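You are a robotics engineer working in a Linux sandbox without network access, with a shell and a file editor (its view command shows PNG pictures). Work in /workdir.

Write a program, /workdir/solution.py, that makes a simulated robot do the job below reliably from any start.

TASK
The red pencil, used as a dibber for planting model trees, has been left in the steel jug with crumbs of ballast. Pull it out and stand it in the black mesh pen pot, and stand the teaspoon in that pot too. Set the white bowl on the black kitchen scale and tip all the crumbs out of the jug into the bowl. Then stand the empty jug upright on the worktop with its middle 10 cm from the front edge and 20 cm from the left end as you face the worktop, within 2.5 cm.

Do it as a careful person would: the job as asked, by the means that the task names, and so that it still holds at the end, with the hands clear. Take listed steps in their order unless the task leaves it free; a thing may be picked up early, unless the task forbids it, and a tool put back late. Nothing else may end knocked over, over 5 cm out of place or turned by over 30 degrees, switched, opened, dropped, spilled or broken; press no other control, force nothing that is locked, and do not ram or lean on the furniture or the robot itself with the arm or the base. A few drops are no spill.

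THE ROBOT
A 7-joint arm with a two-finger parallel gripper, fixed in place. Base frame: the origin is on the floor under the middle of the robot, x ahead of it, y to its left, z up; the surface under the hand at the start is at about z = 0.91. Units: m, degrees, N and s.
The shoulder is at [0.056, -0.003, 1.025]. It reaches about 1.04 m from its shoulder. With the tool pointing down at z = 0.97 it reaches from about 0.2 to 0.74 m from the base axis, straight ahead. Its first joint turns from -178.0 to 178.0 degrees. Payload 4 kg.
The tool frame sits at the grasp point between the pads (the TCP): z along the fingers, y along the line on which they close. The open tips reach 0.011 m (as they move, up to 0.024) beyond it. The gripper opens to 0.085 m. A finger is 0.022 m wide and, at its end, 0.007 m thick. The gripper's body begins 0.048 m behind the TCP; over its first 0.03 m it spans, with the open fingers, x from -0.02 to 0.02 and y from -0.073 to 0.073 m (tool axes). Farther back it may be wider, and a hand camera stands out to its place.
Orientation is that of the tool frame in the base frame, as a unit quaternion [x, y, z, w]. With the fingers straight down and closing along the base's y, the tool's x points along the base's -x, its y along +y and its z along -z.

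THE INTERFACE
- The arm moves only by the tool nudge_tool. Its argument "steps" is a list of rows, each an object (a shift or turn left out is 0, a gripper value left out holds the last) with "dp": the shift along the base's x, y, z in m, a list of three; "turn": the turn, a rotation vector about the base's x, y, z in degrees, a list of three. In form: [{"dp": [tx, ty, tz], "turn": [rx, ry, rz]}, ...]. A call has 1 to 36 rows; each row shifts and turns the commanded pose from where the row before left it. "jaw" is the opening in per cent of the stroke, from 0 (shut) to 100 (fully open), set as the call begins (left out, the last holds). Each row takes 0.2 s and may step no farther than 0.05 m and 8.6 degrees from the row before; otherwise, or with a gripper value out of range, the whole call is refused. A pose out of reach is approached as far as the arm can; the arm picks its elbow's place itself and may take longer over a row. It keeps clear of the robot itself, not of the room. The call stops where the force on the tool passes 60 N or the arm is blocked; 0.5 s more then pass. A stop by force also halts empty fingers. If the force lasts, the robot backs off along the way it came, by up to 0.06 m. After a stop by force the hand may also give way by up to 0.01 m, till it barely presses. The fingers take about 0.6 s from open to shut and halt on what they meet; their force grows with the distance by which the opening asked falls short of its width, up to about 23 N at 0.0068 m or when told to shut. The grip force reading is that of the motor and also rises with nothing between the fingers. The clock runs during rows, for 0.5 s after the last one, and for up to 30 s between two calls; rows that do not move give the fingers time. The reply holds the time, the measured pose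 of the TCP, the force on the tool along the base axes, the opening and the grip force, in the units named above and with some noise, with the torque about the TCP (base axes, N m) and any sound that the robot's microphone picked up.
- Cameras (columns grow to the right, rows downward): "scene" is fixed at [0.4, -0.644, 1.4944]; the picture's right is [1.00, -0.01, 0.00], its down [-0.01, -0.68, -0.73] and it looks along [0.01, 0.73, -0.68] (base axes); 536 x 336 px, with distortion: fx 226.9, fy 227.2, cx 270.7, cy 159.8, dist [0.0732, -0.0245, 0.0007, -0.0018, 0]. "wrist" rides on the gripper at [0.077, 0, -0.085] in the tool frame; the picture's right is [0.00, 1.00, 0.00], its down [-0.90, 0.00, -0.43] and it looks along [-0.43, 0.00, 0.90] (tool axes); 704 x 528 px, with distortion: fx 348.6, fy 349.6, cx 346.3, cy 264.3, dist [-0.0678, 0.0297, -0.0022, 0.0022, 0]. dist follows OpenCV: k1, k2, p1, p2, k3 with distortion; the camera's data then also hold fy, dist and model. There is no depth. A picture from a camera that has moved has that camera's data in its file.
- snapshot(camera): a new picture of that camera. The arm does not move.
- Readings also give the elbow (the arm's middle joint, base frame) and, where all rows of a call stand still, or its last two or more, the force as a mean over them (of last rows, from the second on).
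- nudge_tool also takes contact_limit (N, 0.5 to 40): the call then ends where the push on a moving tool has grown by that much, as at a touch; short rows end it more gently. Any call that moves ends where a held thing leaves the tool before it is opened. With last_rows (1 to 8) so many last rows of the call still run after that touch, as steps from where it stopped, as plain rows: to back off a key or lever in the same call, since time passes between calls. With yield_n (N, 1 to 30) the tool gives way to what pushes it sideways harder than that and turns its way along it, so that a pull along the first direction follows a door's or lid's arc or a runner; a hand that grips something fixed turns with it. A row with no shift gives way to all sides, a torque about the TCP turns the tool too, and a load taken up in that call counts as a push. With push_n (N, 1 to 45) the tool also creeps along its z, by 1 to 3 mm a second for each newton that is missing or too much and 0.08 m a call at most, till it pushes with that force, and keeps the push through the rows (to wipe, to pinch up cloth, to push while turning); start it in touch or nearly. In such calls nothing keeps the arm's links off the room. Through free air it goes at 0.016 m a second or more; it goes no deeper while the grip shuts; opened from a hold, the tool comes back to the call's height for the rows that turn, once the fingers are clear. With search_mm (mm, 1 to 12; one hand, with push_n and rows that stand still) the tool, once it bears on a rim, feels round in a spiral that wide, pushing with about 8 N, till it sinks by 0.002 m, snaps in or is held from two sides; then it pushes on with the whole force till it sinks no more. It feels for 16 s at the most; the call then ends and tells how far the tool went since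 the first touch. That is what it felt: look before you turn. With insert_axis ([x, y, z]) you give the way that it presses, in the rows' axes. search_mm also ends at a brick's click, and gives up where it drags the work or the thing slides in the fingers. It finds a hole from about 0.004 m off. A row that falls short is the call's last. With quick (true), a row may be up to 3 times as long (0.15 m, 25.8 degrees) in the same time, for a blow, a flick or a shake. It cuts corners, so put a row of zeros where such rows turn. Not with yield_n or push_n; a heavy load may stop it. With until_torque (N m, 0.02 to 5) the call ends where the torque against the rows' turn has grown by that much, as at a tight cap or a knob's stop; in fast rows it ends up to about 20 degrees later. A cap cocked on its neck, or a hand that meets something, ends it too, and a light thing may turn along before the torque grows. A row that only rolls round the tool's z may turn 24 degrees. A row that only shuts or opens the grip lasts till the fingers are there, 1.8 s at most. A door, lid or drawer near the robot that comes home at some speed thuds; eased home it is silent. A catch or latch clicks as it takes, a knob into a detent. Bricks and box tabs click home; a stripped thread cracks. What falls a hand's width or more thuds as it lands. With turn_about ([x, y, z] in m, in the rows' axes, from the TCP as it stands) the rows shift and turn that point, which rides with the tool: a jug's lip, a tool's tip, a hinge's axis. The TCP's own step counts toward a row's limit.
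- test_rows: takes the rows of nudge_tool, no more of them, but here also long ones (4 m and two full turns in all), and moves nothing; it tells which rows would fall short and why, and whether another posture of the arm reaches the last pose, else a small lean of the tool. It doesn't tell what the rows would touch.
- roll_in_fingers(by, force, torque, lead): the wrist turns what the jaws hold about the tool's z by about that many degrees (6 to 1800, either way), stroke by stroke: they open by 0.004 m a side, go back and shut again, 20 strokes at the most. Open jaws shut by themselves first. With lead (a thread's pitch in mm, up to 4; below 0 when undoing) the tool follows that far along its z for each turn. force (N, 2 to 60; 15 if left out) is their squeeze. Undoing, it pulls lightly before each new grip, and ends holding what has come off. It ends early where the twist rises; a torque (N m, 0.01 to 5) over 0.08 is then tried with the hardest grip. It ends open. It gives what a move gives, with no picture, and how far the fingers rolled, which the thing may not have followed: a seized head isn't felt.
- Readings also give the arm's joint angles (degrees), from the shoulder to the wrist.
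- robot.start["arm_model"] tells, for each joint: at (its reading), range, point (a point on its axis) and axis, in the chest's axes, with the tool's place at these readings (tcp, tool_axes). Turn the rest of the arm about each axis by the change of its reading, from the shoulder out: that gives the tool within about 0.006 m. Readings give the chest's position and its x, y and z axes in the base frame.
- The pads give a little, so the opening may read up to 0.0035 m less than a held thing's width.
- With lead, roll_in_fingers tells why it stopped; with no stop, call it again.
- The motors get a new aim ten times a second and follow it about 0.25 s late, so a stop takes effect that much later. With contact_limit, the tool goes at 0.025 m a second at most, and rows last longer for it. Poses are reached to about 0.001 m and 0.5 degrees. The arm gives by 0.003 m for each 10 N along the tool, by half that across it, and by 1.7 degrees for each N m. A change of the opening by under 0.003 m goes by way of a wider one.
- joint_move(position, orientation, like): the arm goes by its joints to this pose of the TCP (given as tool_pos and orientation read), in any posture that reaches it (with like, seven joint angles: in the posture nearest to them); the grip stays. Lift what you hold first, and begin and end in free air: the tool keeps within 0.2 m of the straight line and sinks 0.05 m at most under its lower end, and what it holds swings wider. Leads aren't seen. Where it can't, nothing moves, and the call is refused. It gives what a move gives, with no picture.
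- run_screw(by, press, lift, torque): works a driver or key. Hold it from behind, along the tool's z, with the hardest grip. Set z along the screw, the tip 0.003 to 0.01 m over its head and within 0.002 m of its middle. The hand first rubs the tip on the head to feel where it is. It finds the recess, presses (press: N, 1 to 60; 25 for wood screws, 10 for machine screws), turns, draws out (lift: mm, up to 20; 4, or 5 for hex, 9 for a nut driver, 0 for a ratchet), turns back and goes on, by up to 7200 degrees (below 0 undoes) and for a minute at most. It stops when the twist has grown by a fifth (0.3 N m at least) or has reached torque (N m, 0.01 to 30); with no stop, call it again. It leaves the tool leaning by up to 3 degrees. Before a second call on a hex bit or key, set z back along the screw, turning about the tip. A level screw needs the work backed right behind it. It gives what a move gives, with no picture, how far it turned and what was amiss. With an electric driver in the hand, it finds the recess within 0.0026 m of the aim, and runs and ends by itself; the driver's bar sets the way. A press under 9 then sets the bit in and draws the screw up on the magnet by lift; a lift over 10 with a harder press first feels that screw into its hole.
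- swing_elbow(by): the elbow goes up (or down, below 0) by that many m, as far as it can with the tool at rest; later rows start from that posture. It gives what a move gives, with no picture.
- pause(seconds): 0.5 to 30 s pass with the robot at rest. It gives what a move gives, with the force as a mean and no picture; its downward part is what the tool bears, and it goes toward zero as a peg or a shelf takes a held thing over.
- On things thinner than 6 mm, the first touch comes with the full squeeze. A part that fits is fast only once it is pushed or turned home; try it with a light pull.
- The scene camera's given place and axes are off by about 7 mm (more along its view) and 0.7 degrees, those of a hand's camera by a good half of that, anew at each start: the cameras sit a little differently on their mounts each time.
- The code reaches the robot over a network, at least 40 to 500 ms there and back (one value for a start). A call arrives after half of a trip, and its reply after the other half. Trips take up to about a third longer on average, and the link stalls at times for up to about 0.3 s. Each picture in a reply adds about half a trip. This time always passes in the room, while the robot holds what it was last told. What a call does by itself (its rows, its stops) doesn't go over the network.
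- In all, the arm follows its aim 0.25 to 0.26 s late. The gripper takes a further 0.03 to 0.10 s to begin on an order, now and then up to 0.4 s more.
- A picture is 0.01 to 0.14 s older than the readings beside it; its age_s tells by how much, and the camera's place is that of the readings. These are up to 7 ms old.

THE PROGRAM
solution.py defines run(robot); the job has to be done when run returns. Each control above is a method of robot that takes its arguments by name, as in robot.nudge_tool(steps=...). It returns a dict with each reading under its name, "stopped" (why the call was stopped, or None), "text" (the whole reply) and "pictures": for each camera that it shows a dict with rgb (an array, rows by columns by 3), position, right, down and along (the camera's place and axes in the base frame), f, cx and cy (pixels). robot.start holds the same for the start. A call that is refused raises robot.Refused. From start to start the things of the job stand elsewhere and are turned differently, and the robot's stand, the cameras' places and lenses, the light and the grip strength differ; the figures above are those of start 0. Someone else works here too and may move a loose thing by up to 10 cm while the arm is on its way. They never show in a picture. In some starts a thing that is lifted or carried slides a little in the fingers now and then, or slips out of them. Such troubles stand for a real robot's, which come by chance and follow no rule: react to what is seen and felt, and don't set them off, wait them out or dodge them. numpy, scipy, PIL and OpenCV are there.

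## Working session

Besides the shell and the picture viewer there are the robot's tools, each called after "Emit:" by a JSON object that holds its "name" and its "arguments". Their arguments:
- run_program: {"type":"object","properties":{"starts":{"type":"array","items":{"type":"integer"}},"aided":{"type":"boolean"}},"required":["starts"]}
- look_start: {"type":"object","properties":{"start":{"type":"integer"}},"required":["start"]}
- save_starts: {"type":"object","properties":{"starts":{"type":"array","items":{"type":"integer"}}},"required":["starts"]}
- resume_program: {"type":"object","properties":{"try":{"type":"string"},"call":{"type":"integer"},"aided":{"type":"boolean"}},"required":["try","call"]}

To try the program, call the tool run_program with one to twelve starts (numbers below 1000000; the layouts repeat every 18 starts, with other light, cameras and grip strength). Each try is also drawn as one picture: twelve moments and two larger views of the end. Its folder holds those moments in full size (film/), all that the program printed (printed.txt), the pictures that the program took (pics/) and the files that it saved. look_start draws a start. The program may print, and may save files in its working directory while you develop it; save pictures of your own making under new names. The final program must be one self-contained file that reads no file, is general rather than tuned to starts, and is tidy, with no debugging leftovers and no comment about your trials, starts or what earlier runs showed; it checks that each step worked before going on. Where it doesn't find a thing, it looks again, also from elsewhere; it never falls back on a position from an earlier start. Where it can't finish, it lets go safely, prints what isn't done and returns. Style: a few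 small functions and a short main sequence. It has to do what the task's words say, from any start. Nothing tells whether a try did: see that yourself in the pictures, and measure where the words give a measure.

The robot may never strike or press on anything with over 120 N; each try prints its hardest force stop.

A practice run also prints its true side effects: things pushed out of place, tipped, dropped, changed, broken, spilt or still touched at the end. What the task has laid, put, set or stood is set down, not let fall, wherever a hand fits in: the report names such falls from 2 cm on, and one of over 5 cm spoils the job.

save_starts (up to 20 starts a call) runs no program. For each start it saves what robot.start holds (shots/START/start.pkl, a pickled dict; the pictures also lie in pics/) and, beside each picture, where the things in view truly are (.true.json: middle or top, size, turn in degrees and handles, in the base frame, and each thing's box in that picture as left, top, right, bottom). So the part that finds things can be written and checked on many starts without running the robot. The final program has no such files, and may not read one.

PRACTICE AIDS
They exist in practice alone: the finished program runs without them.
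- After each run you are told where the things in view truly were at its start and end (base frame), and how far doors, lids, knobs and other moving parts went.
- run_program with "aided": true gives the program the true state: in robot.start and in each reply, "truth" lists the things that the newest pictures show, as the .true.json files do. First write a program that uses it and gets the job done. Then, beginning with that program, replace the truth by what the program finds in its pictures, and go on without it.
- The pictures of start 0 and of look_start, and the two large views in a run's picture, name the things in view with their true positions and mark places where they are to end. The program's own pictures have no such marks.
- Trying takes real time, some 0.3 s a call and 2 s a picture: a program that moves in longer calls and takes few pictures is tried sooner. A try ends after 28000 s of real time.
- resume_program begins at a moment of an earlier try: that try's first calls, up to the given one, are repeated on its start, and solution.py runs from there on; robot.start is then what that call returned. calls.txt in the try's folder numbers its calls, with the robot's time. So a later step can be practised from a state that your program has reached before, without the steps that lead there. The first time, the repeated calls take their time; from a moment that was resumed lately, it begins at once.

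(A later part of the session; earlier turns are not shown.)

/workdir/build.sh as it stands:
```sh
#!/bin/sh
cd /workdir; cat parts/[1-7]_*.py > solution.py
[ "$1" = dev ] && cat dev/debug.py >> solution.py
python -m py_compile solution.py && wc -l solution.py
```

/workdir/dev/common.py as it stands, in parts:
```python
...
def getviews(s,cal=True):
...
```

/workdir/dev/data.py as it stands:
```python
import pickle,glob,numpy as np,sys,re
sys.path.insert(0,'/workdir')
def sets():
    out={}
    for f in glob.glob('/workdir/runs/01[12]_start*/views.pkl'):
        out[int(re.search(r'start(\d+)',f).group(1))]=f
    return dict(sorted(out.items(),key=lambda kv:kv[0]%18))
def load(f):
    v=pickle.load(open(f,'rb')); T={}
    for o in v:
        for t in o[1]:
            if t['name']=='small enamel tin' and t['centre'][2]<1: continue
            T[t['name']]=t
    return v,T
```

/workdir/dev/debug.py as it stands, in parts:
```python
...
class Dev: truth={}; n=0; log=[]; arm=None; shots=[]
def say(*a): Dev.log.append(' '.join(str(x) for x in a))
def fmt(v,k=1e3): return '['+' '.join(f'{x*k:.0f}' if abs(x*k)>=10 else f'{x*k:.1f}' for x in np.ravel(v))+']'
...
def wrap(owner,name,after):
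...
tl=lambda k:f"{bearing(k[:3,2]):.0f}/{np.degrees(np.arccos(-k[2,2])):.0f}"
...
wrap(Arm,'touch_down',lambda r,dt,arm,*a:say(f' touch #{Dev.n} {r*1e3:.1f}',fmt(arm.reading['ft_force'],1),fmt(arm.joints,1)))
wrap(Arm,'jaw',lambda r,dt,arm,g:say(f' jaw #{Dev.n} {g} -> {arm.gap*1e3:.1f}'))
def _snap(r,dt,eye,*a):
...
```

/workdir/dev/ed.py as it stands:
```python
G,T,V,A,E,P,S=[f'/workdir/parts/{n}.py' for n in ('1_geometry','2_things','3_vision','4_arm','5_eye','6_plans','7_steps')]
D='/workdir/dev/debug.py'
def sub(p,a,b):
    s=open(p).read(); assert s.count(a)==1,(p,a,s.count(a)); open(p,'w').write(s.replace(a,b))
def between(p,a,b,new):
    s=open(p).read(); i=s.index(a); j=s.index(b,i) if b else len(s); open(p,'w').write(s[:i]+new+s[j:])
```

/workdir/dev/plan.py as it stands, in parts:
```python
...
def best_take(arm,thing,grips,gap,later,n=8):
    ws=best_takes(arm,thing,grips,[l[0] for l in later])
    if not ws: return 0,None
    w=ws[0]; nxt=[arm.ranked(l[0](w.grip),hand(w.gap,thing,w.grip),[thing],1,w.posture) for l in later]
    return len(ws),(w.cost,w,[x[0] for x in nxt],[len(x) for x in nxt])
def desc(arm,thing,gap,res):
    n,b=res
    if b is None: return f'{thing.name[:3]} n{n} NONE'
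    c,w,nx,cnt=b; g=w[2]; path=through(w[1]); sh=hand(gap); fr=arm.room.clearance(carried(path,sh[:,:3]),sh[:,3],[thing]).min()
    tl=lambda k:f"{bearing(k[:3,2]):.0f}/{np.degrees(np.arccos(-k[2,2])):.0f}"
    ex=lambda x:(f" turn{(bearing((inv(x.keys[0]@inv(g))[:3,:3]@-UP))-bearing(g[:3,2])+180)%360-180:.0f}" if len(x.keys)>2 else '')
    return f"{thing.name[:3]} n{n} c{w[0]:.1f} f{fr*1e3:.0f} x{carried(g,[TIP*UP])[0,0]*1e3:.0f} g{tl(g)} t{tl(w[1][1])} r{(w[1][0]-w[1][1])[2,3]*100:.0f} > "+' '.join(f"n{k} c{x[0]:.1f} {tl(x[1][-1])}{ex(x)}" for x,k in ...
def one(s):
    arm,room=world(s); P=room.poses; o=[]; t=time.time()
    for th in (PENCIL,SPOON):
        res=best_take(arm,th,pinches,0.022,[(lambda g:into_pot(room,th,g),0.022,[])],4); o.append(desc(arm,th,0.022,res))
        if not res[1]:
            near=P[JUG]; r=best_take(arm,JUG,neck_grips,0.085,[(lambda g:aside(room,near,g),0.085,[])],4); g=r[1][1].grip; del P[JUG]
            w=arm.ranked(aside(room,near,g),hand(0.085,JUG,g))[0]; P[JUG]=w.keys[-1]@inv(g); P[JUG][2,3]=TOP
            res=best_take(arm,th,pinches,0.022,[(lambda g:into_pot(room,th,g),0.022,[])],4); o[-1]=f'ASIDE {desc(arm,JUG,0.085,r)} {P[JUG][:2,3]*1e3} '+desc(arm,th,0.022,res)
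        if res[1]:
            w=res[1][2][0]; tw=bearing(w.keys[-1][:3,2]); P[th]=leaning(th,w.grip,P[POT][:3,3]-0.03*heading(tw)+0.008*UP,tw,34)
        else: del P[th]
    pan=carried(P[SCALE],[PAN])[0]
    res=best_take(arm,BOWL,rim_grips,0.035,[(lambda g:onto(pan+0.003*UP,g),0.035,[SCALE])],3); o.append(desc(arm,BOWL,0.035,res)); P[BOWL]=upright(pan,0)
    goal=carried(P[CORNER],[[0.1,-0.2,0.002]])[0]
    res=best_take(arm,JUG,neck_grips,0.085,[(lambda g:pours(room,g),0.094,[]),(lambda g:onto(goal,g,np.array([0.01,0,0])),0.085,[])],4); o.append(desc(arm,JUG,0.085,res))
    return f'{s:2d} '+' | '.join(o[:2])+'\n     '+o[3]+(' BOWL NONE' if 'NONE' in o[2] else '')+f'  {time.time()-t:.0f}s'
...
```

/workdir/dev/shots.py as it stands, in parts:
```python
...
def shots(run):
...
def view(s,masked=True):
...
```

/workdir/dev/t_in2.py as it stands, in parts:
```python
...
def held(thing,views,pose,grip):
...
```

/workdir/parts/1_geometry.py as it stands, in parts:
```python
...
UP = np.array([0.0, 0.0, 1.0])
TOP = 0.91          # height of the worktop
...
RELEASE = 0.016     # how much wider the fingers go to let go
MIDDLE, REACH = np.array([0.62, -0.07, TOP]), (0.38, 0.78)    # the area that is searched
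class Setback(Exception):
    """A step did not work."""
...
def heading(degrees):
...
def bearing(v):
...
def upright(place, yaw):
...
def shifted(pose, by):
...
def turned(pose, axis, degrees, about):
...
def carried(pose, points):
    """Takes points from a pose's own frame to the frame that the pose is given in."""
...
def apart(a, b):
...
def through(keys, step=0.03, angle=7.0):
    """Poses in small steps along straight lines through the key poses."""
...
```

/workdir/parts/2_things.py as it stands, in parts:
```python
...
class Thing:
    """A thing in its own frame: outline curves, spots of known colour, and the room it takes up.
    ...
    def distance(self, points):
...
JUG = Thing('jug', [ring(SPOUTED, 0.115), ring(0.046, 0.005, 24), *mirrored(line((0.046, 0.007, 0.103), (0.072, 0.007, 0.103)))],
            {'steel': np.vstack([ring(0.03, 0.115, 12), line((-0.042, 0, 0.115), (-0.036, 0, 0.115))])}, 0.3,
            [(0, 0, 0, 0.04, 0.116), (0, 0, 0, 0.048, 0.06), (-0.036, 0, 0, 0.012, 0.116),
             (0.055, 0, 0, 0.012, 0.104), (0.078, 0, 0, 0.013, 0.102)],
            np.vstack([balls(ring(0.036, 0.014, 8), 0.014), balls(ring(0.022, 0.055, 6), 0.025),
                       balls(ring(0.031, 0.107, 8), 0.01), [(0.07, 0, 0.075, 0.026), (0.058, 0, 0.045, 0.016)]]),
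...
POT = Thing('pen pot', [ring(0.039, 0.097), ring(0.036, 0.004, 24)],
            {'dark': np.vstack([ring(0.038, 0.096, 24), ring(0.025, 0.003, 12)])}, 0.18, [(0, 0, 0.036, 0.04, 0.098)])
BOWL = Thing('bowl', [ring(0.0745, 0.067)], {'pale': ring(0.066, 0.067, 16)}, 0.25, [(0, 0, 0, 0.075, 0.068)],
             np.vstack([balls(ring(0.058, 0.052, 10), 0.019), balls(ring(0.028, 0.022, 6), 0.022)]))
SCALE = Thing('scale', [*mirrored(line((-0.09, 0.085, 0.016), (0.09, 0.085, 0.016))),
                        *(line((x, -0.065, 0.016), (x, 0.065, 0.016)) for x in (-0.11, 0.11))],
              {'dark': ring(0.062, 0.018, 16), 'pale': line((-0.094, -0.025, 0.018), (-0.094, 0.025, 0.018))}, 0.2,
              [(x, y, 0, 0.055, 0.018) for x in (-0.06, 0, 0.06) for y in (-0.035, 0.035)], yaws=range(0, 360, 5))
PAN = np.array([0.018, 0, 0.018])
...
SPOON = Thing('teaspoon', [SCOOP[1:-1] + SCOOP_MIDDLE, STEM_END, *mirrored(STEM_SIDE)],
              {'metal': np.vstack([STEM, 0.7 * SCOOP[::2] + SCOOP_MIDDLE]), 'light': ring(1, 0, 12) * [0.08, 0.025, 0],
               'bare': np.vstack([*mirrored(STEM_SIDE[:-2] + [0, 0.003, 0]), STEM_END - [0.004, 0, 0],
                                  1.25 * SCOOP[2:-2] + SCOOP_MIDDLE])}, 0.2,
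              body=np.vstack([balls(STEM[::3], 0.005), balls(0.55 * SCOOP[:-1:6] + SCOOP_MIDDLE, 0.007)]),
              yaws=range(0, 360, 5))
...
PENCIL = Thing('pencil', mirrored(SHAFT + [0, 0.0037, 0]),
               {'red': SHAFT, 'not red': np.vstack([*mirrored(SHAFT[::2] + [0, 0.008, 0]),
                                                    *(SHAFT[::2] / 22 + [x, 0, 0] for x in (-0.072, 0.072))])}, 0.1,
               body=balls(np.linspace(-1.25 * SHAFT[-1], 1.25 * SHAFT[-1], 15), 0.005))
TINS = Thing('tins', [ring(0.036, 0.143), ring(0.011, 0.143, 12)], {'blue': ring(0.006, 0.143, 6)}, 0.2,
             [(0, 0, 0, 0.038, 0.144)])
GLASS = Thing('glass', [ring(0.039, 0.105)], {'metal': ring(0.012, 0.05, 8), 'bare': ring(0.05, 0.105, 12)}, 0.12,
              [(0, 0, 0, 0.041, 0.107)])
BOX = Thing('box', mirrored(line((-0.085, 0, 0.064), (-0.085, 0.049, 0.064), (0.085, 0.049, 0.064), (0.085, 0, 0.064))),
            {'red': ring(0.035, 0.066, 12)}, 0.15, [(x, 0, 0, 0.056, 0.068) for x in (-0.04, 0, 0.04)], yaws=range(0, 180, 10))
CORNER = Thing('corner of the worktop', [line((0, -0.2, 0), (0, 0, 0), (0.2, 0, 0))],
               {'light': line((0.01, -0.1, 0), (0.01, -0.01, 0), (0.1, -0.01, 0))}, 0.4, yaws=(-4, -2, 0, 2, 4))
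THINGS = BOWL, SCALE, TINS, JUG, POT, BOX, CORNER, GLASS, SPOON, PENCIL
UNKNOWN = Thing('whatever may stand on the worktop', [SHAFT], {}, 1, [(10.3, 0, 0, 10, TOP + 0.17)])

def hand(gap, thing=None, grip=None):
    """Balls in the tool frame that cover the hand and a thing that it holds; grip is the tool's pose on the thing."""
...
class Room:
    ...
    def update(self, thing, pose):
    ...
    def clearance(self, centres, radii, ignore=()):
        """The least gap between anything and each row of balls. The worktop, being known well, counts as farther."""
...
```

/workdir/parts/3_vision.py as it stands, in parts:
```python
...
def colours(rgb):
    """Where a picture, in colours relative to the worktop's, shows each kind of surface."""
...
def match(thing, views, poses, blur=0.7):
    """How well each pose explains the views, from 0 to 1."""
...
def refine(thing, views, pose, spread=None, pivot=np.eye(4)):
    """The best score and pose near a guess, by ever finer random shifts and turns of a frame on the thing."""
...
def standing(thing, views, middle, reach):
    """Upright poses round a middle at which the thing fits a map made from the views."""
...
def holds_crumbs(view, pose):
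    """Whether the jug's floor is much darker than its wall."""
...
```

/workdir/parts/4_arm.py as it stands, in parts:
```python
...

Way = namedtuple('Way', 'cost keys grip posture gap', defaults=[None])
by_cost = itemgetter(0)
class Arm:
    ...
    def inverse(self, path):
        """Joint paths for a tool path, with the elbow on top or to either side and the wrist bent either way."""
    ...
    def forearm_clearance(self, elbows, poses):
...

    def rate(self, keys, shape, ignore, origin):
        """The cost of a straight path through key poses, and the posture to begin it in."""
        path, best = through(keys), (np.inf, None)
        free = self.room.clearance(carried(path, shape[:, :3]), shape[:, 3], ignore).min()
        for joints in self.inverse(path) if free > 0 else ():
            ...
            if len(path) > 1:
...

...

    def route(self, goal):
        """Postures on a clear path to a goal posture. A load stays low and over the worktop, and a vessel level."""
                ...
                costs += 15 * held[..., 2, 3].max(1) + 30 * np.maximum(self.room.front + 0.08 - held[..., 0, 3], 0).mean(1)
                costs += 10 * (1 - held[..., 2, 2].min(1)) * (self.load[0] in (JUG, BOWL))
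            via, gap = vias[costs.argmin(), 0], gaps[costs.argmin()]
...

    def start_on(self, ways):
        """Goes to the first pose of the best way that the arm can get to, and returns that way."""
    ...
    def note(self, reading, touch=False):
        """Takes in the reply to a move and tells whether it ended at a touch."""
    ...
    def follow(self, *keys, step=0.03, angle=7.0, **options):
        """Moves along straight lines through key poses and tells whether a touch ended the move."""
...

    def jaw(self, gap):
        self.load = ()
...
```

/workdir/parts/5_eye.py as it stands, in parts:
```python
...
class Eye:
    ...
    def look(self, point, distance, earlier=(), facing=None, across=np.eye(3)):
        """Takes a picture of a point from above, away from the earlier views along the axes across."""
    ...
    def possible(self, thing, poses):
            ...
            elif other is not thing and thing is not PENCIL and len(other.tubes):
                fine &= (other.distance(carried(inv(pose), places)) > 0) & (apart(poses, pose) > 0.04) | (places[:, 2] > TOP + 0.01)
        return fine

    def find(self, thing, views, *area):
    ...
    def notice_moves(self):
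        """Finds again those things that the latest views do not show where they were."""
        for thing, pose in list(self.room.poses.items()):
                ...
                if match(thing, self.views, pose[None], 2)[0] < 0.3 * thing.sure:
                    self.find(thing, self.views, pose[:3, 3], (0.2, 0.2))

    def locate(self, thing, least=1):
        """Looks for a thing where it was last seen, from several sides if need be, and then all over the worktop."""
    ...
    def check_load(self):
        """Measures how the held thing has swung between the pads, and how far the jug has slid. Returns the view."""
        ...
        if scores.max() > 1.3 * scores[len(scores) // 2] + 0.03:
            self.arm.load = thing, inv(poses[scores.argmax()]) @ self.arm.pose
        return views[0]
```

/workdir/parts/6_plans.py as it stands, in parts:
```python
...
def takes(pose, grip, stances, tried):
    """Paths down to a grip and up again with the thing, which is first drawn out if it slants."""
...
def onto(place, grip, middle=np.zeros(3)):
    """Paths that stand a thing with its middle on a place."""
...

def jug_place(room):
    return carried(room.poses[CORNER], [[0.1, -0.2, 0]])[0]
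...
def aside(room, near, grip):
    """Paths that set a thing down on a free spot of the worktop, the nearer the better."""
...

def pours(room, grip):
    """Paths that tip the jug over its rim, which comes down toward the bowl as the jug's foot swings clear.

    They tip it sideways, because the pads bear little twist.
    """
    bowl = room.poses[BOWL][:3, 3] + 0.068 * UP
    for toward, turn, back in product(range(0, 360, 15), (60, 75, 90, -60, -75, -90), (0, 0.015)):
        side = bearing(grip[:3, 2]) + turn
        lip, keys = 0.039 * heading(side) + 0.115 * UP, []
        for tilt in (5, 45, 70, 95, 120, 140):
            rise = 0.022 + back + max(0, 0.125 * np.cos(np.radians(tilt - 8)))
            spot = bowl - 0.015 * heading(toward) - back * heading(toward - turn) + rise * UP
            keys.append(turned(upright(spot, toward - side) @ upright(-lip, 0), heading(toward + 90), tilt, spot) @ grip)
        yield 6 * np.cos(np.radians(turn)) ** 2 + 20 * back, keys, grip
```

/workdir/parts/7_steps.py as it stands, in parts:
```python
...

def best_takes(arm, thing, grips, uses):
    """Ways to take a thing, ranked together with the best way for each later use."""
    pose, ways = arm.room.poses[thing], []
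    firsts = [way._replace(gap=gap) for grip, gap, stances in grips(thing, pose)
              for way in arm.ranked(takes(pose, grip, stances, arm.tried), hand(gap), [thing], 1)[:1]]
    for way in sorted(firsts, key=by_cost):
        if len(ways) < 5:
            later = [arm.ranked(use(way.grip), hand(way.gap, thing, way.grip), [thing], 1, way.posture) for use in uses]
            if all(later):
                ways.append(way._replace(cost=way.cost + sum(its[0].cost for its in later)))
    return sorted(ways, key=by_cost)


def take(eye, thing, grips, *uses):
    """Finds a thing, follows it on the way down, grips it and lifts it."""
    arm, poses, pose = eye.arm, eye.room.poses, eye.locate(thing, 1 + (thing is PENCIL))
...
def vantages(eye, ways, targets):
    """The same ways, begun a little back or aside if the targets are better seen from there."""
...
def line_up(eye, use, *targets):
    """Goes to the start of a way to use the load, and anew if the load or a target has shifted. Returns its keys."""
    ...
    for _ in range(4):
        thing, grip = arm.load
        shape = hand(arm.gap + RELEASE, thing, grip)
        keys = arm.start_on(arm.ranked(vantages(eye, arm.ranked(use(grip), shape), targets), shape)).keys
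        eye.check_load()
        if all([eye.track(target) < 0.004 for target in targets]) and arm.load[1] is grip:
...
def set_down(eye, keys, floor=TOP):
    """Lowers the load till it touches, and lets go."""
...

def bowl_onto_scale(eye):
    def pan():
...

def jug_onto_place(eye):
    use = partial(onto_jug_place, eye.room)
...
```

```bash
cd /workdir && grep "^ search" runs/032_start2/log.txt | head -40 | cut -c1-120; for r in 032_start3 032_start8 032_start15 026_start12 025_start10 024_start6; do echo $r; grep "^ search" runs/$r/log.txt | head -10 | awk '{printf "%s %s; ", $2, ($3 ~ /^n/ ? $4 : $5)}'; echo; done
```

```text
 search bowl n6 0.51 [660 -359 910] err[1.5 0.0 0.0] yaw 0/89 slope 0 tilt 0/0 z[0.91, 0.978]
 search scale n6 0.62 [549 0.4 910] 
 search tins n6 0.61 [571 398 910] 
 search jug n6 0.27 [766 -90 910] err[55 -268 0.0] yaw 120/-40 slope 0 tilt 0/0 z[0.91, 1.026]
 search pen pot n6 0.38 [497 204 910] err[-1.1 -0.3 0.0] yaw 0/88 slope 0 tilt 0/0 z[0.91, 1.008]
 search box n6 0.57 [819 -100 910] 
 search corner of the worktop n6 0.60 [329 549 910] 
 search glass n6 0.32 [639 -499 910] 
 search teaspoon n6 0.35 [354 -473 910] err[-0.5 -0.2 0.0] yaw -103/-103 slope 0 tilt 0/0 z[0.91, 0.924]
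 search pencil n6 0.57 [615 346 914] err[-2.3 -2.2 0.0] yaw 49/-131 slope 0 tilt 0/112 z[0.909, 0.919]
 search bowl n11 0.56 [660 -359 910] err[1.5 0.0 0.0] yaw 0/89 slope 0 tilt 0/0 z[0.91, 0.978]
 search scale n11 0.65 [549 0.2 910] 
 search tins n11 0.70 [571 398 910] 
 search jug n11 0.26 [688 209 910] err[5.1 3.1 0.0] yaw -28/-40 slope 0 tilt 0/0 z[0.91, 1.026]
 search bowl n6 0.51 [659 -360 910] err[1.4 -0.6 0.0] yaw 0/89 slope 0 tilt 0/0 z[0.91, 0.978]
 search scale n6 0.62 [549 0.2 910] 
 search tins n6 0.61 [570 398 910] 
 search jug n6 0.28 [687 208 910] err[1.4 -1.5 0.0] yaw -41/-40 slope 0 tilt 0/0 z[0.91, 1.026]
 search pen pot n6 0.39 [497 203 910] err[-0.9 -1.4 0.0] yaw 0/88 slope 0 tilt 0/0 z[0.91, 1.008]
 search box n6 0.56 [819 -100 910] 
 search corner of the worktop n6 0.61 [328 549 910] 
 search glass n6 0.34 [639 -498 910] 
 search teaspoon n6 0.33 [354 -473 910] err[-0.3 0.2 0.0] yaw -103/-103 slope 0 tilt 0/0 z[0.91, 0.924]
 search pencil n6 0.56 [614 346 914] err[-2.7 -2.3 0.0] yaw 49/-131 slope 0 tilt 0/112 z[0.909, 0.919]
 search bowl n11 0.56 [659 -360 910] err[1.5 -0.5 0.0] yaw 0/89 slope 0 tilt 0/0 z[0.91, 0.978]
 search scale n11 0.65 [549 0.2 910] 
 search tins n11 0.70 [571 398 910] 
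 search jug n11 0.29 [687 209 910] err[1.2 -1.2 0.0] yaw -42/-40 slope 0 tilt 0/0 z[0.91, 1.026]
 search bowl n6 0.51 [660 -359 910] err[2.3 0.2 0.0] yaw 0/89 slope 0 tilt 0/0 z[0.91, 0.978]
 search scale n6 0.61 [546 0.2 910] 
 search tins n6 0.61 [570 398 910] 
 search jug n6 0.28 [686 208 910] err[1.4 -1.4 0.0] yaw -40/-40 slope 0 tilt 0/0 z[0.91, 1.026]
 search pen pot n6 0.39 [497 203 910] err[-1.1 -0.9 0.0] yaw 0/88 slope 0 tilt 0/0 z[0.91, 1.008]
 search box n6 0.56 [819 -100 910] 
 search corner of the worktop n6 0.61 [328 549 910] 
 search glass n6 0.35 [639 -499 910] 
 search teaspoon n6 0.34 [354 -473 910] err[-0.3 0.2 0.0] yaw -103/-103 slope 0 tilt 0/0 z[0.91, 0.924]
 search pencil n6 0.56 [614 346 914] err[-3.0 -2.1 0.0] yaw 49/-131 slope 0 tilt 0/112 z[0.909, 0.919]
 search bowl n11 0.56 [660 -359 910] err[2.4 0.1 0.0] yaw 0/89 slope 0 tilt 0/0 z[0.91, 0.978]
 search scale n11 0.62 [546 0.2 910] 
032_start3
bowl 0.50; scale 0.60; tins 0.61; jug 0.35; pen 0.32; box 0.36; corner worktop; glass 0.32; teaspoon 0.36; pencil 0.53; 
032_start8
bowl 0.51; scale 0.56; tins 0.56; jug 0.39; pen 0.39; box 0.58; corner worktop; glass 0.29; teaspoon 0.40; pencil 0.24; 
032_start15
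bowl 0.58; scale 0.59; tins 0.62; jug 0.40; pen 0.35; box 0.52; corner worktop; glass 0.37; teaspoon 0.36; pencil 0.43; 
026_start12
bowl 0.44; scale 0.56; tins 0.43; jug 0.38; pen 0.37; box 0.59; corner worktop; glass 0.32; teaspoon 0.36; pencil 0.55; 
025_start10
bowl 0.71; scale 0.63; tins 0.58; jug 0.36; pen 0.44; box 0.58; corner worktop; glass 0.35; teaspoon 0.35; pencil 0.25; 
024_start6
bowl 0.52; scale 0.58; tins 0.58; jug 0.37; pen 0.43; box 0.58; corner worktop; glass 0.34; teaspoon 0.37; pencil 0.72; 
```

```bash
cd /workdir/dev && cat > t_steel.py <<'EOF'
from common import *
import shots as SH
from multiprocessing import Pool
cv2.setNumThreads(1)
def src(k):
    if isinstance(k,int):
        v,T,w=getviews(k); return v[:6],T
    S=SH.shots(k); ss=[S[n] for n in sorted(S)[:5]]; T={}
    last=S[sorted(S)[-1]]
    for s in ss: T.update(s['truth']); s['mount']=last['mount']
    return [SH.view(s) for s in ss],T
variants={'old':lambda r,g,b:(g < 1.1) & ((b > 1.12 * r) | (g < 0.5)),
 'a':lambda r,g,b:(g < 1.1) & ((b > 1.05 * r) | (g < 0.62)),
 'b':lambda r,g,b:(g < 1.2) & ((b > 1.05 * r) | (g < 0.62))&(g>0.8*r),
 'c':lambda r,g,b:(g < 1.3) & ((g > 1.03 * r) | (g < 0.62))&(g>0.8*r)&(b<2.5*r)}
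def one(k):
    views,T=src(k); o=f'{str(k):12s}'
    t=T['ballast jug']; tp=upright(np.array([*t['centre'][:2],TOP])-0.021*heading(t['yaw']),t['yaw'])
    for name,f in variants.items():
        for v in views:
            r,g,b=np.moveaxis(cv2.GaussianBlur(v.rgb, None, 0.7) + 0.02, -1, 0); v.colours['steel']=np.float32(f(r,g,b))
        poses=standing(JUG,views,MIDDLE,REACH); sc=match(JUG,views,poses,2); near=apart(poses,tp)<0.03
        good=max([refine(JUG,views,p)[0] for p in poses[near][np.argsort(-sc[near])[:2]]]+[0])
        bad=max([refine(JUG,views,p) for p in poses[~near][np.argsort(-sc[~near])[:4]]],key=lambda x:x[0])
        P=bad[1][:2,3]; who=min(T.values(),key=lambda a:np.hypot(*(a['centre'][:2]-P))); d=np.hypot(*(who['centre'][:2]-P))
        o+=f" | {name} {good:.2f} {bad[0]:.2f} {(who['name'].split()[-1][:4] if d<0.07 else '%.1f,%.1f'%tuple(P)):8s}"
    return o
if __name__=='__main__':
  with Pool(2) as p: print('\n'.join(p.map(one,list(sets())+['032_start2','032_start3','032_start8','032_start15','026_start12','025_start10','024_start6'])))
EOF
time OMP_NUM_THREADS=1 python t_steel.py
```

```text
multiprocessing.pool.RemoteTraceback: 
"""
Traceback (most recent call last):
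  File "/workdir/dev/t_steel.py", line 25, in one
    P=bad[1][:2,3]; who=min(T.values(),key=lambda a:np.hypot(*(a['centre'][:2]-P))); d=np.hypot(*(who['centre'][:2]-P))
                        ~~~^^^^^^^^^^^^^^^^^^^^^^^^^^^^^^^^^^^^^^^^^^^^^^^^^^^^^^^^
  File "/workdir/dev/t_steel.py", line 25, in <lambda>
    P=bad[1][:2,3]; who=min(T.values(),key=lambda a:np.hypot(*(a['centre'][:2]-P))); d=np.hypot(*(who['centre'][:2]-P))
                                                               ~^^^^^^^^^^
KeyError: 'centre'
"""

The above exception was the direct cause of the following exception:

Traceback (most recent call last):
  File "/workdir/dev/t_steel.py", line 29, in <module>
    with Pool(2) as p: print('\n'.join(p.map(one,list(sets())+['032_start2','032_start3','032_start8','032_start15','026_start12','025_start10','024_start6'])))
                                       ~~~~~^^^^^^^^^^^^^^^^^^^^^^^^^^^^^^^^^^^^^^^^^^^^^^^^^^^^^^^^^^^^^^^^^^^^^^^^^^^^^^^^^^^^^^^^^^^^^^^^^^^^^^^^^^^^^^^^^^
KeyError: 'centre'

real	0m11.733s
user	0m21.408s
sys	0m1.086s
```

```bash
cd /workdir/dev && sed -i "s/who=min(T.values(),/who=min([a for a in T.values() if 'centre' in a],/" t_steel.py && time OMP_NUM_THREADS=1 python t_steel.py
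```

```text
18           | old 0.45 0.26 tin      | a 0.45 0.27 tin      | b 0.45 0.27 tin      | c 0.45 0.27 tin     
19           | old 0.42 0.21 tin      | a 0.42 0.22 tin      | b 0.42 0.22 tin      | c 0.42 0.22 tin     
20           | old 0.44 0.23 lid      | a 0.44 0.23 lid      | b 0.44 0.23 tin      | c 0.44 0.21 tin     
21           | old 0.44 0.24 0.8,-0.0 | a 0.44 0.27 tin      | b 0.44 0.25 tin      | c 0.44 0.23 tin     
22           | old 0.37 0.25 0.8,-0.0 | a 0.40 0.25 0.8,-0.0 | b 0.40 0.22 tin      | c 0.39 0.20 tin     
23           | old 0.43 0.23 tin      | a 0.43 0.23 tin      | b 0.43 0.23 tin      | c 0.43 0.21 tin     
6            | old 0.42 0.21 tin      | a 0.42 0.21 pot      | b 0.41 0.24 pot      | c 0.41 0.22 tin     
25           | old 0.44 0.23 tin      | a 0.44 0.23 tin      | b 0.44 0.24 tin      | c 0.44 0.24 tin     
8            | old 0.42 0.19 tin      | a 0.42 0.20 tin      | b 0.42 0.20 tin      | c 0.42 0.20 tin     
27           | old 0.42 0.23 tin      | a 0.42 0.23 tin      | b 0.39 0.23 tin      | c 0.39 0.23 tin     
10           | old 0.38 0.25 0.8,-0.0 | a 0.39 0.25 0.8,-0.0 | b 0.34 0.22 tin      | c 0.33 0.20 tin     
11           | old 0.45 0.22 lid      | a 0.45 0.22 tin      | b 0.45 0.22 tin      | c 0.45 0.22 tin     
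12           | old 0.39 0.24 0.8,-0.2 | a 0.39 0.24 0.8,-0.2 | b 0.32 0.19 pot      | c 0.32 0.17 tin     
31           | old 0.44 0.25 0.8,-0.2 | a 0.44 0.25 0.8,-0.2 | b 0.44 0.23 tin      | c 0.44 0.23 tin     
32           | old 0.40 0.22 lid      | a 0.40 0.22 lid      | b 0.40 0.21 tin      | c 0.40 0.20 tin     
33           | old 0.48 0.22 lid      | a 0.49 0.22 lid      | b 0.48 0.24 pot      | c 0.48 0.23 pot     
34           | old 0.43 0.23 0.8,-0.2 | a 0.45 0.23 0.8,-0.2 | b 0.45 0.18 tin      | c 0.45 0.17 tin     
17           | old 0.44 0.22 tin      | a 0.44 0.22 tin      | b 0.41 0.22 tin      | c 0.41 0.23 tin     
032_start2   | old 0.26 0.33 tin      | a 0.41 0.35 tin      | b 0.41 0.33 tin      | c 0.40 0.35 tin     
032_start3   | old 0.38 0.34 tin      | a 0.38 0.35 tin      | b 0.38 0.38 pot      | c 0.38 0.37 pot     
032_start8   | old 0.41 0.33 tin      | a 0.41 0.33 tin      | b 0.41 0.33 tin      | c 0.41 0.33 tin     
032_start15  | old 0.40 0.26 pot      | a 0.40 0.26 pot      | b 0.40 0.26 pot      | c 0.40 0.26 pot     
026_start12  | old 0.34 0.30 tin      | a 0.33 0.31 tin      | b 0.31 0.27 tin      | c 0.31 0.27 tin     
025_start10  | old 0.36 0.31 tin      | a 0.38 0.31 pot      | b 0.33 0.32 tin      | c 0.33 0.34 tin     
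024_start6   | old 0.38 0.32 tin      | a 0.38 0.35 pot      | b 0.34 0.36 pot      | c 0.34 0.33 tin     
real	2m28.557s
user	4m37.908s
sys	0m4.365s
```

```bash
cd /workdir/dev && python - <<'EOF'
from ed import *
sub(V,"(g < 1.1) & ((b > 1.12 * r) | (g < 0.5))","(g < 1.1) & ((b > 1.05 * r) | (g < 0.62))")
EOF
cat > t_conf.py <<'EOF'
from t_steel import *
def one(k):
    views,T=src(k); o=f'{str(k):12s}'
    sc=np.array([*T['kitchen scale']['centre'][:2],TOP]); at=lambda n:np.array([*T[n]['centre'][:2],TOP])
    t=T['ballast jug']; places={'jug':at('ballast jug')-0.021*heading(t['yaw']),'pot':at('pen pot'),'tin':sc+[0.022,0.398,0],'gla':sc+[0.087,-0.5,0]}
    for th,name in ((POT,'pot'),(JUG,'jug'),(GLASS,'gla'),(TINS,'tin')):
        poses=standing(th,views,MIDDLE,REACH); s=match(th,views,poses,2); o+=f' | {name}:'; rest=np.ones(len(poses),bool)
        for n,p in places.items():
            near=norm(poses[:,:3,3]-p,axis=1)<0.05; rest&=~near
            v=max([refine(th,views,q)[0] for q in poses[near][np.argsort(-s[near])[:2]]]+[0]); o+=f' {v*100:2.0f}'+('*' if n==name else '')
        b=max([refine(th,views,q) for q in poses[rest][np.argsort(-s[rest])[:2]]],key=lambda x:x[0]); o+=f' r{b[0]*100:2.0f}'
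    return o
if __name__=='__main__':
  print('columns: at jug, pot, tin, glass, rest')
  with Pool(2) as p: print('\n'.join(p.map(one,[18,22,6,10,12,32]+['032_start2','032_start3','032_start8','032_start15','026_start12','025_start10','024_start6'])))
EOF
time OMP_NUM_THREADS=1 python t_conf.py
```

```text
columns: at jug, pot, tin, glass, rest
18           | pot:  5 36*  9 12 r14 | jug: 45* 20 27  7 r22 | gla: 13 24 18 24* r 9 | tin:  1  1 61*  0 r 5
22           | pot:  3 31*  3  7 r17 | jug: 40*  9 20  5 r25 | gla: 11 16 15 23* r15 | tin:  0  1 65*  0 r 5
6            | pot:  8 31*  5 14 r17 | jug: 42* 21 21  7 r20 | gla: 21 17 16 24* r11 | tin:  0  3 63*  0 r 5
10           | pot:  4 41*  4 12 r15 | jug: 39* 12 22  6 r25 | gla:  9 19 15 23* r15 | tin:  1  2 64*  0 r 5
12           | pot:  7 28*  6  8 r16 | jug: 39* 19 17  6 r24 | gla: 14 31 10 25* r12 | tin:  1  3 35*  0 r 5
32           | pot:  3 36*  3 10 r13 | jug: 40* 10 20  5 r22 | gla:  8 25 12 23* r15 | tin:  4  1 66*  0 r 5
032_start2   | pot:  4 35* 16 14 r17 | jug: 41* 23 35 12 r27 | gla: 11 44 31 32* r18 | tin:  1  4 61*  2 r 6
032_start3   | pot:  9 25* 14 11 r18 | jug: 38* 35 35 13 r24 | gla: 27 46 36 34* r14 | tin:  3  3 61*  2 r 8
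032_start8   | pot:  7 34* 17 13 r15 | jug: 41* 27 33  9 r25 | gla: 21 44 30 29* r22 | tin:  1  3 57*  1 r 4
032_start15  | pot: 12 33* 10 18 r17 | jug: 40* 26 25 14 r23 | gla: 27 25 21 38* r11 | tin:  3  3 62*  2 r 4
026_start12  | pot:  8 37* 11 10 r16 | jug: 33* 26 31  9 r26 | gla: 15 25 28 32* r18 | tin:  1  2 41*  2 r 7
025_start10  | pot:  6 40* 16 12 r15 | jug: 38* 31 31 10 r23 | gla: 14 57 29 35* r15 | tin:  1  3 58*  2 r 6
024_start6   | pot: 10 38* 18 21 r16 | jug: 38* 35 33 15 r22 | gla: 15 51 30 34* r13 | tin:  3  3 55*  2 r 6
real	1m8.770s
user	2m8.430s
sys	0m1.717s
```

```bash
cd /workdir && cp -r parts /tmp/parts_before_ctx && cd dev && python - <<'EOF'
from ed import *
sub(T,"THINGS = BOWL, SCALE, TINS, JUG, POT, BOX, CORNER, GLASS, SPOON, PENCIL","THINGS = BOWL, SCALE, TINS, BOX, POT, JUG, CORNER, GLASS, SPOON, PENCIL")
between(A,"    def rate(self","    def route(self",'''    def sway(self, start, goal):
        """How much the tool tips and rises on the direct way between two postures."""
        attitudes = self.forward(np.linspace(start, goal, 7))[1][:, 2] * [1, 1, 1, 3]
        return norm(attitudes - np.linspace(attitudes[0], attitudes[-1], 7), axis=1).max()

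    def rate(self, keys, shape, load, ignore, origin):
        """The cost of a straight path through key poses, and the posture to begin it in."""
        path, best = through(keys), (np.inf, None)
        free = self.room.clearance(carried(path, shape[:, :3]), shape[:, 3], ignore).min()
        for joints in self.inverse(path) if free > 0 else ():
            spare = max(np.minimum(joints - self.limits[0], self.limits[1] - joints).min() - 4, 1e-3)
            cost = 3 / spare + 0.006 / free + abs(joints[0] - origin).max() / 400 + abs(joints[0, 2]) / 300
            if len(path) > 1:
                cost += 6 / (abs(joints[:, 5]).min() + 2) + abs(np.diff(joints, axis=0)).max() / 40
            if load and cost < best[0]:
                cost += (12 if load[0] in VESSELS else 1) * self.sway(origin, joints[0]) ** 2
            if cost < min(best[0], 20):
                cost += 0.006 / max(self.forearm_clearance(*self.forward(joints)).min(), 1e-6)
                best = (cost, joints[0]) if cost < best[0] else best
        return best

    def ranked(self, options, gap=None, load=None, ignore=(), count=6, origin=None):
        """The best workable ways among options of (cost, key poses, grip), the best first."""
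        load, origin = self.load if load is None else load, self.joints if origin is None else origin
        shape, ways = hand(gap or self.gap, *load), []
        for cost, keys, grip in sorted(options, key=by_cost):
            if len(ways) >= count and ways[count - 1].cost < cost + 0.6:
                break
            strain, posture = self.rate(keys, shape, load, ignore, origin)
            if strain < 20:
                insort(ways, Way(cost + strain, keys, grip, posture, gap), key=by_cost)
        return ways

''')
sub(A,"Way = namedtuple('Way', 'cost keys grip posture gap', defaults=[None])","Way = namedtuple('Way', 'cost keys grip posture gap')")
sub(A,"costs += 10 * (1 - held[..., 2, 2].min(1)) * (self.load[0] in (JUG, BOWL))","costs += 40 * (1 - held[..., 2, 2].min(1)) * (self.load[0] in VESSELS)")
sub(T,"UNKNOWN = Thing(","VESSELS = JUG, BOWL\nUNKNOWN = Thing(")
between(S,"def best_takes","def take(",'''def best_takes(arm, thing, grips, uses):
    """Ways to take a thing, ranked together with the best way for each later use."""
    pose, ways = arm.room.poses[thing], []
    firsts = [way for grip, gap, stances in grips(thing, pose)
              for way in arm.ranked(takes(pose, grip, stances, arm.tried), gap, (), [thing], 1)[:1]]
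    for way in sorted(firsts, key=by_cost):
        chain = [way]
        for use in uses if len(ways) < 6 else ():
            chain += arm.ranked(use(way.grip), way.gap, (thing, way.grip), [thing], 1, chain[-1].posture)[:1]
        if len(chain) > len(uses):
            ways.append(way._replace(cost=sum(link.cost for link in chain)))
    return sorted(ways, key=by_cost)


''')
sub(S,'''        thing, grip = arm.load
        shape = hand(arm.gap + RELEASE, thing, grip)
        keys = arm.start_on(arm.ranked(vantages(eye, arm.ranked(use(grip), shape), targets), shape)).keys
''','''        (thing, grip), gap = arm.load, arm.gap + RELEASE
        keys = arm.start_on(arm.ranked(vantages(eye, arm.ranked(use(grip), gap), targets), gap)).keys
''')
between(P,"def pours(",None,'''def pours(room, grip):
    """Paths that tip the jug over its rim, which comes down toward the bowl as the jug's foot swings clear.

    They tip it sideways, because the pads bear little twist, and only toward the end a little forward.
    """
    bowl = room.poses[BOWL][:3, 3] + 0.068 * UP
    for ahead, way, forward, back in product(range(0, 360, 15), (1, -1), (0, 12, 24), (0, 0.015)):
        jug, keys = upright([0, 0, 0], ahead - bearing(grip[:3, 2])), []
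        for tilt in (5, 45, 70, 95, 120, 140):
            toward = ahead + way * (90 - forward * np.clip((tilt - 70) / 70, 0, 1))
            lip, rise = 0.039 * heading(toward) + 0.115 * UP, 0.022 + back + max(0, 0.125 * np.cos(np.radians(tilt - 8)))
            spot = bowl - 0.015 * heading(toward) - back * heading(ahead) + rise * UP
            keys.append(shifted(turned(jug, heading(toward + 90), tilt, lip), spot - lip) @ grip)
        yield (forward / 24) ** 2 + 20 * back, keys, grip
''')
s=open('plan.py').read()
s=s.replace("w=ws[0]; nxt=[arm.ranked(l[0](w.grip),hand(w.gap,thing,w.grip),[thing],1,w.posture) for l in later]","""w=ws[0]; nxt=[]; o=w.posture; arm.info=f' {o}'
    for l in later:
        nxt.append(arm.ranked(l[0](w.grip),w.gap,(thing,w.grip),[thing],1,o)); q=nxt[-1][0].posture; arm.info+=f' sw{arm.sway(o,q)*57:.0f} {q}'; o=q""")
s=s.replace("w=arm.ranked(aside(room,near,g),hand(0.085,JUG,g))[0]","w=arm.ranked(aside(room,near,g),0.085,(JUG,g))[0]")
s=s.replace("x.keys[0]@inv(g))[:3,:3]@-UP","x.keys[-1]@inv(g))[:3,:3]@-UP")
s=s.replace("+'\\n     '+o[3]+","+'\\n     '+o[3]+'\\n        '+arm.info+")
open('plan.py','w').write(s)
EOF
time OMP_NUM_THREADS=1 python plan.py
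```

```text
 0 pen n6 c2.1 f24 x55 g180/35 t49/35 r8 > n26 c1.3 -60/41 | tea n6 c5.6 f24 x-26 g0/35 t-18/35 r8 > n12 c4.7 -100/50
     jug n6 c4.1 f69 x18 g36/74 t-4/74 r8 > n15 c2.2 -44/95 turn-78 n10 c0.6 -24/74
         [ 39.  28.   0.  98. -74. -43.  54.] sw8 [  48.   54.   36.   50. -135.  -92.   77.] sw2 [  75.   44.   -0.   82. -108.  -88.   53.]  15s
 1 pen n6 c2.6 f21 x42 g180/35 t49/35 r8 > n41 c1.6 -60/41 | tea n6 c5.3 f24 x-26 g0/45 t-85/45 r8 > n30 c4.1 80/40
     jug n6 c5.2 f38 x19 g27/66 t-13/66 r8 > n13 c2.9 24/101 turn78 n5 c1.4 -33/66
         [  36.   24.    0.   95.   85.   43. -108.] sw2 [-37.  37.   0.  69. 114. -87. -68.] sw9 [  96.   42.   45.   91.   42.   65. -113.]  17s
 2 pen n6 c3.7 f6 x42 g180/15 t49/15 r8 > n35 c1.6 100/61 | tea n6 c5.4 f24 x-26 g0/35 t-103/35 r8 > n21 c4.6 40/50
     jug n5 c5.4 f9 x15 g45/66 t5/66 r8 > n9 c3.1 -39/101 turn-78 n6 c0.7 -15/66
         [ 30.  15.   0. 109. -72. -24.  59.] sw6 [  53.   43.   42.   68. -141.  -82.   76.] sw3 [  78.   30.    0.  102. -110.  -76.   50.]  17s
 3 pen n6 c3.2 f9 x28 g180/25 t49/25 r8 > n32 c1.5 100/51 | tea n6 c6.7 f24 x6 g180/45 t24/45 r8 > n27 c5.7 120/35
     jug n6 c5.4 f10 x19 g27/66 t-13/66 r8 > n8 c3.1 39/101 turn78 n7 c0.9 127/66
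         [  48.   13.    0.  112.   84.   54. -117.] sw6 [-32.  37.  -0.  68. 117. -97. -64.] sw1 [ 12.  42.  -0.  78. 123. -97. -52.]  17s
 4 pen n6 c2.4 f24 x55 g180/35 t49/35 r8 > n38 c1.6 -40/41 | tea n6 c6.1 f24 x6 g180/45 t-43/45 r8 > n36 c4.6 60/40
     jug n6 c4.5 f56 x19 g27/66 t-13/66 r8 > n13 c2.9 39/101 turn78 n9 c0.8 107/66
         [  37.   24.   -0.   95.   84.   45. -108.] sw4 [-30.  44.   0.  56. 116. -97. -70.] sw1 [  8.  36.  -0.  89. 115. -83. -54.]  16s
 5 pen n6 c2.4 f21 x55 g180/35 t49/35 r8 > n32 c1.6 -60/41 | tea n6 c7.1 f25 x6 g180/35 t-100/38 r8 > n14 c5.1 -60/50
     jug n6 c4.3 f60 x19 g27/66 t-13/66 r8 > n14 c2.8 -66/101 turn78 n7 c0.7 -33/66
         [  34.   21.   -0.  101.   88.   42. -111.] sw1 [  12.    3.   -0.  120.   91.   40. -108.] sw3 [  69.   35.   -0.   91.   64.   85. -128.]  14s
 6 pen n6 c3.5 f18 x-42 g0/15 t11/15 r8 > n32 c1.5 100/61 | tea n6 c6.9 f24 x6 g180/45 t26/45 r8 > n30 c5.7 -80/35
     jug n6 c4.5 f40 x-17 g145/66 t105/66 r8 > n9 c2.9 66/101 turn-78 n8 c0.8 105/66
         [-21.  48. -39.  59. -38.  90. 100.] sw3 [-26.  -2.   0. 125. -84.  51. 109.] sw2 [ 11.  30.   0. 102. -69.  77. 131.]  16s
 7 pen n6 c2.4 f24 x55 g180/35 t49/35 r8 > n38 c1.6 -40/41 | tea n6 c5.6 f24 x-26 g0/35 t-32/35 r8 > n12 c4.5 60/50
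     jug n6 c4.5 f53 x19 g27/66 t-13/66 r8 > n13 c2.9 39/101 turn78 n9 c0.7 107/66
         [  37.   23.   -0.   97.   85.   45. -109.] sw4 [-30.  44.   0.  56. 116. -97. -70.] sw1 [  8.  36.   0.  89. 115. -83. -54.]  19s
 8 ASIDE jug n6 c-3.7 f25 x-17 g145/66 t105/66 r8 > n6 c-4.7 65/66 [819. 110.] pen n6 c2.4 f24 x55 g180/35 t49/35 r8 > n41 c1.6 100/41 | tea n5 c5.5 f24 x-26 g0/35 t-22/35 r8 > n24 c4.6 0/50
     jug n6 c5.9 f26 x-17 g-145/66 t75/66 r3 > n24 c3.5 66/101 turn-78 n8 c1.1 115/66
         [-15.  68.  -0.  17. -66.  92.  86.] sw14 [-19.  11.  -0. 111. -87.  45. 106.] sw5 [ 10.  48.   0.  66. -62.  93. 118.]  23s
 9 pen n6 c3.7 f19 x-28 g0/25 t-31/29 r8 > n32 c1.6 -60/51 | tea n2 c6.8 f24 x-26 g0/45 t16/45 r3 > n19 c4.5 0/40
     jug n6 c4.6 f36 x-17 g145/66 t105/66 r8 > n9 c2.9 66/101 turn-78 n10 c0.8 105/66
         [-22.  48. -39.  61. -38.  89. 100.] sw3 [-26.  -2.   0. 125. -84.  51. 109.] sw2 [ 11.  30.  -0. 102. -69.  77. 130.]  12s
10 pen n6 c3.7 f5 x-68 g0/35 t43/29 r8 > n30 c1.4 80/41 | tea n6 c5.9 f11 x-26 g0/35 t-100/35 r8 > n15 c4.7 -20/50
     jug n6 c4.8 f59 x-17 g145/66 t105/66 r8 > n13 c3.0 66/101 turn-78 n9 c0.9 125/66
         [-12.  57. -34.  38. -38.  97.  93.] sw6 [-22.   5.  -0. 118. -86.  48. 108.] sw4 [ -6.  51. -39.  70. -36.  84. 110.]  16s
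11 pen n6 c2.4 f16 x55 g180/35 t49/35 r8 > n35 c1.5 -60/41 | tea n6 c5.3 f24 x6 g180/45 t-70/45 r8 > n40 c4.3 40/40
     jug n6 c4.7 f37 x19 g27/66 t-13/66 r8 > n12 c3.0 24/101 turn78 n8 c0.9 127/66
         [  36.   23.   -0.   98.   86.   44. -109.] sw3 [-37.  37.  -0.  69. 114. -87. -68.] sw4 [-11.  52. -38.  67. 147. -92. -68.]  15s
12 pen n6 c3.3 f8 x28 g180/35 t74/54 r8 > n32 c1.4 -60/41 | tea n3 c9.8 f8 x40 g180/15 t-77/15 r8 > n60 c2.0 -60/67
     jug n6 c4.4 f68 x-17 g145/66 t105/66 r8 > n13 c2.9 66/101 turn-78 n10 c0.7 105/66
         [-16.  52. -37.  50. -38.  91.  96.] sw4 [-26.  -2.   0. 125. -84.  51. 109.] sw2 [ 11.  30.   0. 102. -69.  77. 130.]  19s
13 pen n6 c2.8 f9 x55 g180/35 t49/35 r8 > n37 c1.6 -60/41 | tea n6 c5.1 f24 x-26 g0/45 t-120/45 r8 > n30 c4.1 80/40
     jug n6 c4.6 f36 x19 g27/66 t-13/66 r8 > n10 c2.9 39/101 turn78 n9 c0.8 127/66
         [  39.   22.    0.   98.   84.   47. -110.] sw4 [-30.  44.  -0.  56. 116. -97. -70.] sw1 [  11.   48.   -0.   65.  123. -102.  -57.]  18s
14 pen n6 c3.0 f10 x42 g180/25 t49/25 r8 > n32 c1.6 -60/51 | tea n6 c5.3 f24 x6 g180/45 t-117/45 r8 > n34 c4.3 40/40
     jug n6 c4.6 f31 x17 g36/66 t-4/66 r8 > n11 c3.0 -24/101 turn-78 n9 c0.6 -24/66
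         [ 37.  26.   0.  92. -93. -37.  75.] sw2 [  32.   33.   -0.   76. -113.  -82.   67.] sw0 [  72.   36.    0.   91. -113.  -80.   54.]  17s
15 pen n6 c2.8 f9 x28 g180/25 t49/25 r8 > n17 c1.1 -100/51 | tea n3 c7.0 f24 x-26 g0/35 t86/35 r8 > n12 c5.5 -100/47
     jug n6 c4.3 f61 x19 g27/66 t-13/66 r8 > n11 c2.7 -66/101 turn78 n9 c0.8 -33/66
         [  42.    9.    0.  117.   88.   49. -118.] sw0 [  15.   -4.    0.  127.   90.   42. -108.] sw4 [  75.   34.    0.   95.   61.   88. -132.]  15s
16 pen n6 c2.6 f22 x55 g180/35 t49/35 r8 > n41 c1.7 -40/41 | tea n6 c5.0 f24 x-26 g0/45 t-113/45 r8 > n21 c4.0 100/40
     jug n6 c4.8 f57 x19 g27/66 t-13/66 r8 > n8 c3.0 39/101 turn78 n7 c1.0 127/66
         [  44.   20.    0.  101.   84.   50. -112.] sw3 [-32.  37.  -0.  68. 117. -97. -64.] sw1 [ 12.  42.  -0.  78. 123. -97. -52.]  19s
17 pen n6 c3.5 f14 x-42 g0/25 t-22/27 r8 > n26 c1.5 -60/51 | tea n6 c6.6 f24 x6 g180/45 t-125/45 r8 > n27 c5.5 120/35
     jug n6 c4.5 f45 x-17 g145/66 t105/66 r8 > n11 c2.8 51/101 turn-78 n10 c0.8 105/66
         [-27.  47. -40.  63. -37.  91. 102.] sw3 [-22.  -6.   0. 128. -94.  36. 108.] sw4 [  4.  29.  -0. 104. -65.  81. 133.]  19s
real	2m39.562s
user	5m4.129s
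sys	0m0.247s
```

```bash
cd /workdir/dev && python - <<'EOF'
from ed import *
sub(E,'''                fine &= (other.distance(carried(inv(pose), places)) > 0) & (apart(poses, pose) > 0.04) | (places[:, 2] > TOP + 0.01)
''','''                clear = other.distance(carried(inv(pose), places)) > (0.02 if len(thing.tubes) else 0)
                fine &= clear & (apart(poses, pose) > 0.04) | (places[:, 2] > TOP + 0.01)
''')
sub(E,'''        """Finds again those things that the latest views do not show where they were."""''','''        """Looks again for those things that the latest views do not show where they were."""''')
sub(E,'''                    self.find(thing, self.views, pose[:3, 3], (0.2, 0.2))
''','''                    self.find(thing, [self.look(pose[:3, 3] + 0.05 * UP, 0.35), *self.views], pose[:3, 3], (0.2, 0.2))
''')
sub(E,'''            self.arm.load = thing, inv(poses[scores.argmax()]) @ self.arm.pose
''','''            self.arm.load = thing, inv(poses[scores.argmax()]) @ self.arm.pose
            if thing is JUG and norm(slips[scores.argmax()] / [0.007, 1, 0.007, 1, 11, 1]) > 1:
                raise Setback('the jug has shifted too far in the fingers')
''')
sub(P,'''def jug_place(room):''','''def pan(room):
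    return carried(room.poses[SCALE], [PAN])[0]


def onto_pan(room, grip):
    return onto(pan(room) + 0.003 * UP, grip)


def jug_place(room):''')
between(S,"def bowl_onto_scale","def jug_onto_place",'''def bowl_is_on_scale(room):
    return norm(room.poses[BOWL][:3, 3] - pan(room)) < 0.015


def bowl_onto_scale(eye):
    use = partial(onto_pan, eye.room)
    eye.locate(SCALE)
    take(eye, BOWL, rim_grips, use)
    set_down(eye, line_up(eye, use, SCALE), pan(eye.room)[2])
    eye.locate(BOWL)
    if not bowl_is_on_scale(eye.room):
        raise Setback('the bowl is not on the middle of the scale')


def crumbs_into_bowl(eye):
    arm, pour = eye.arm, partial(pours, eye.room)
    if BOWL not in eye.room.poses or not bowl_is_on_scale(eye.room):
        bowl_onto_scale(eye)
    take(eye, JUG, neck_grips, pour, partial(onto_jug_place, eye.room))
    keys = line_up(eye, pour, BOWL)
    if not bowl_is_on_scale(eye.room):
        raise Setback('the bowl is no longer on the middle of the scale')
    for key, angle in zip([*keys[1:], *keys[-2::-1]], (5, 5, 5, 1.5, 1.5, 5, 5, 5, 5, 5)):
        arm.follow(key, step=0.02, angle=angle)
        arm.raise_elbow()
        if key is keys[-1]:
            arm.note(arm.robot.pause(seconds=3))
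    if holds_crumbs(eye.check_load(), arm.pose @ inv(arm.load[1])):
        raise Setback('crumbs are left in the jug')


''')
sub(A,'''    def jaw(self, gap):''','''    def raise_elbow(self):
        if self.reading['elbow'][2] < TOP + 0.3:
            self.note(self.robot.swing_elbow(by=0.2))

    def jaw(self, gap):''')
sub(D,"wrap(Arm,'jaw',","""wrap(Arm,'raise_elbow',lambda r,dt,arm:say(f'  pour #{Dev.n} elbow {Dev.elbow:.2f}>{arm.reading["elbow"][2]:.2f}',tl(arm.pose),fmt(arm.joints,1),fmt(arm.reading['ft_force'],1)))
wrap(Arm,'follow',lambda r,dt,arm,*a,**k:setattr(Dev,'elbow',arm.reading['elbow'][2]))
wrap(Arm,'jaw',""")
EOF
cd .. && ./build.sh dev
```

```text
1119 solution.py
```

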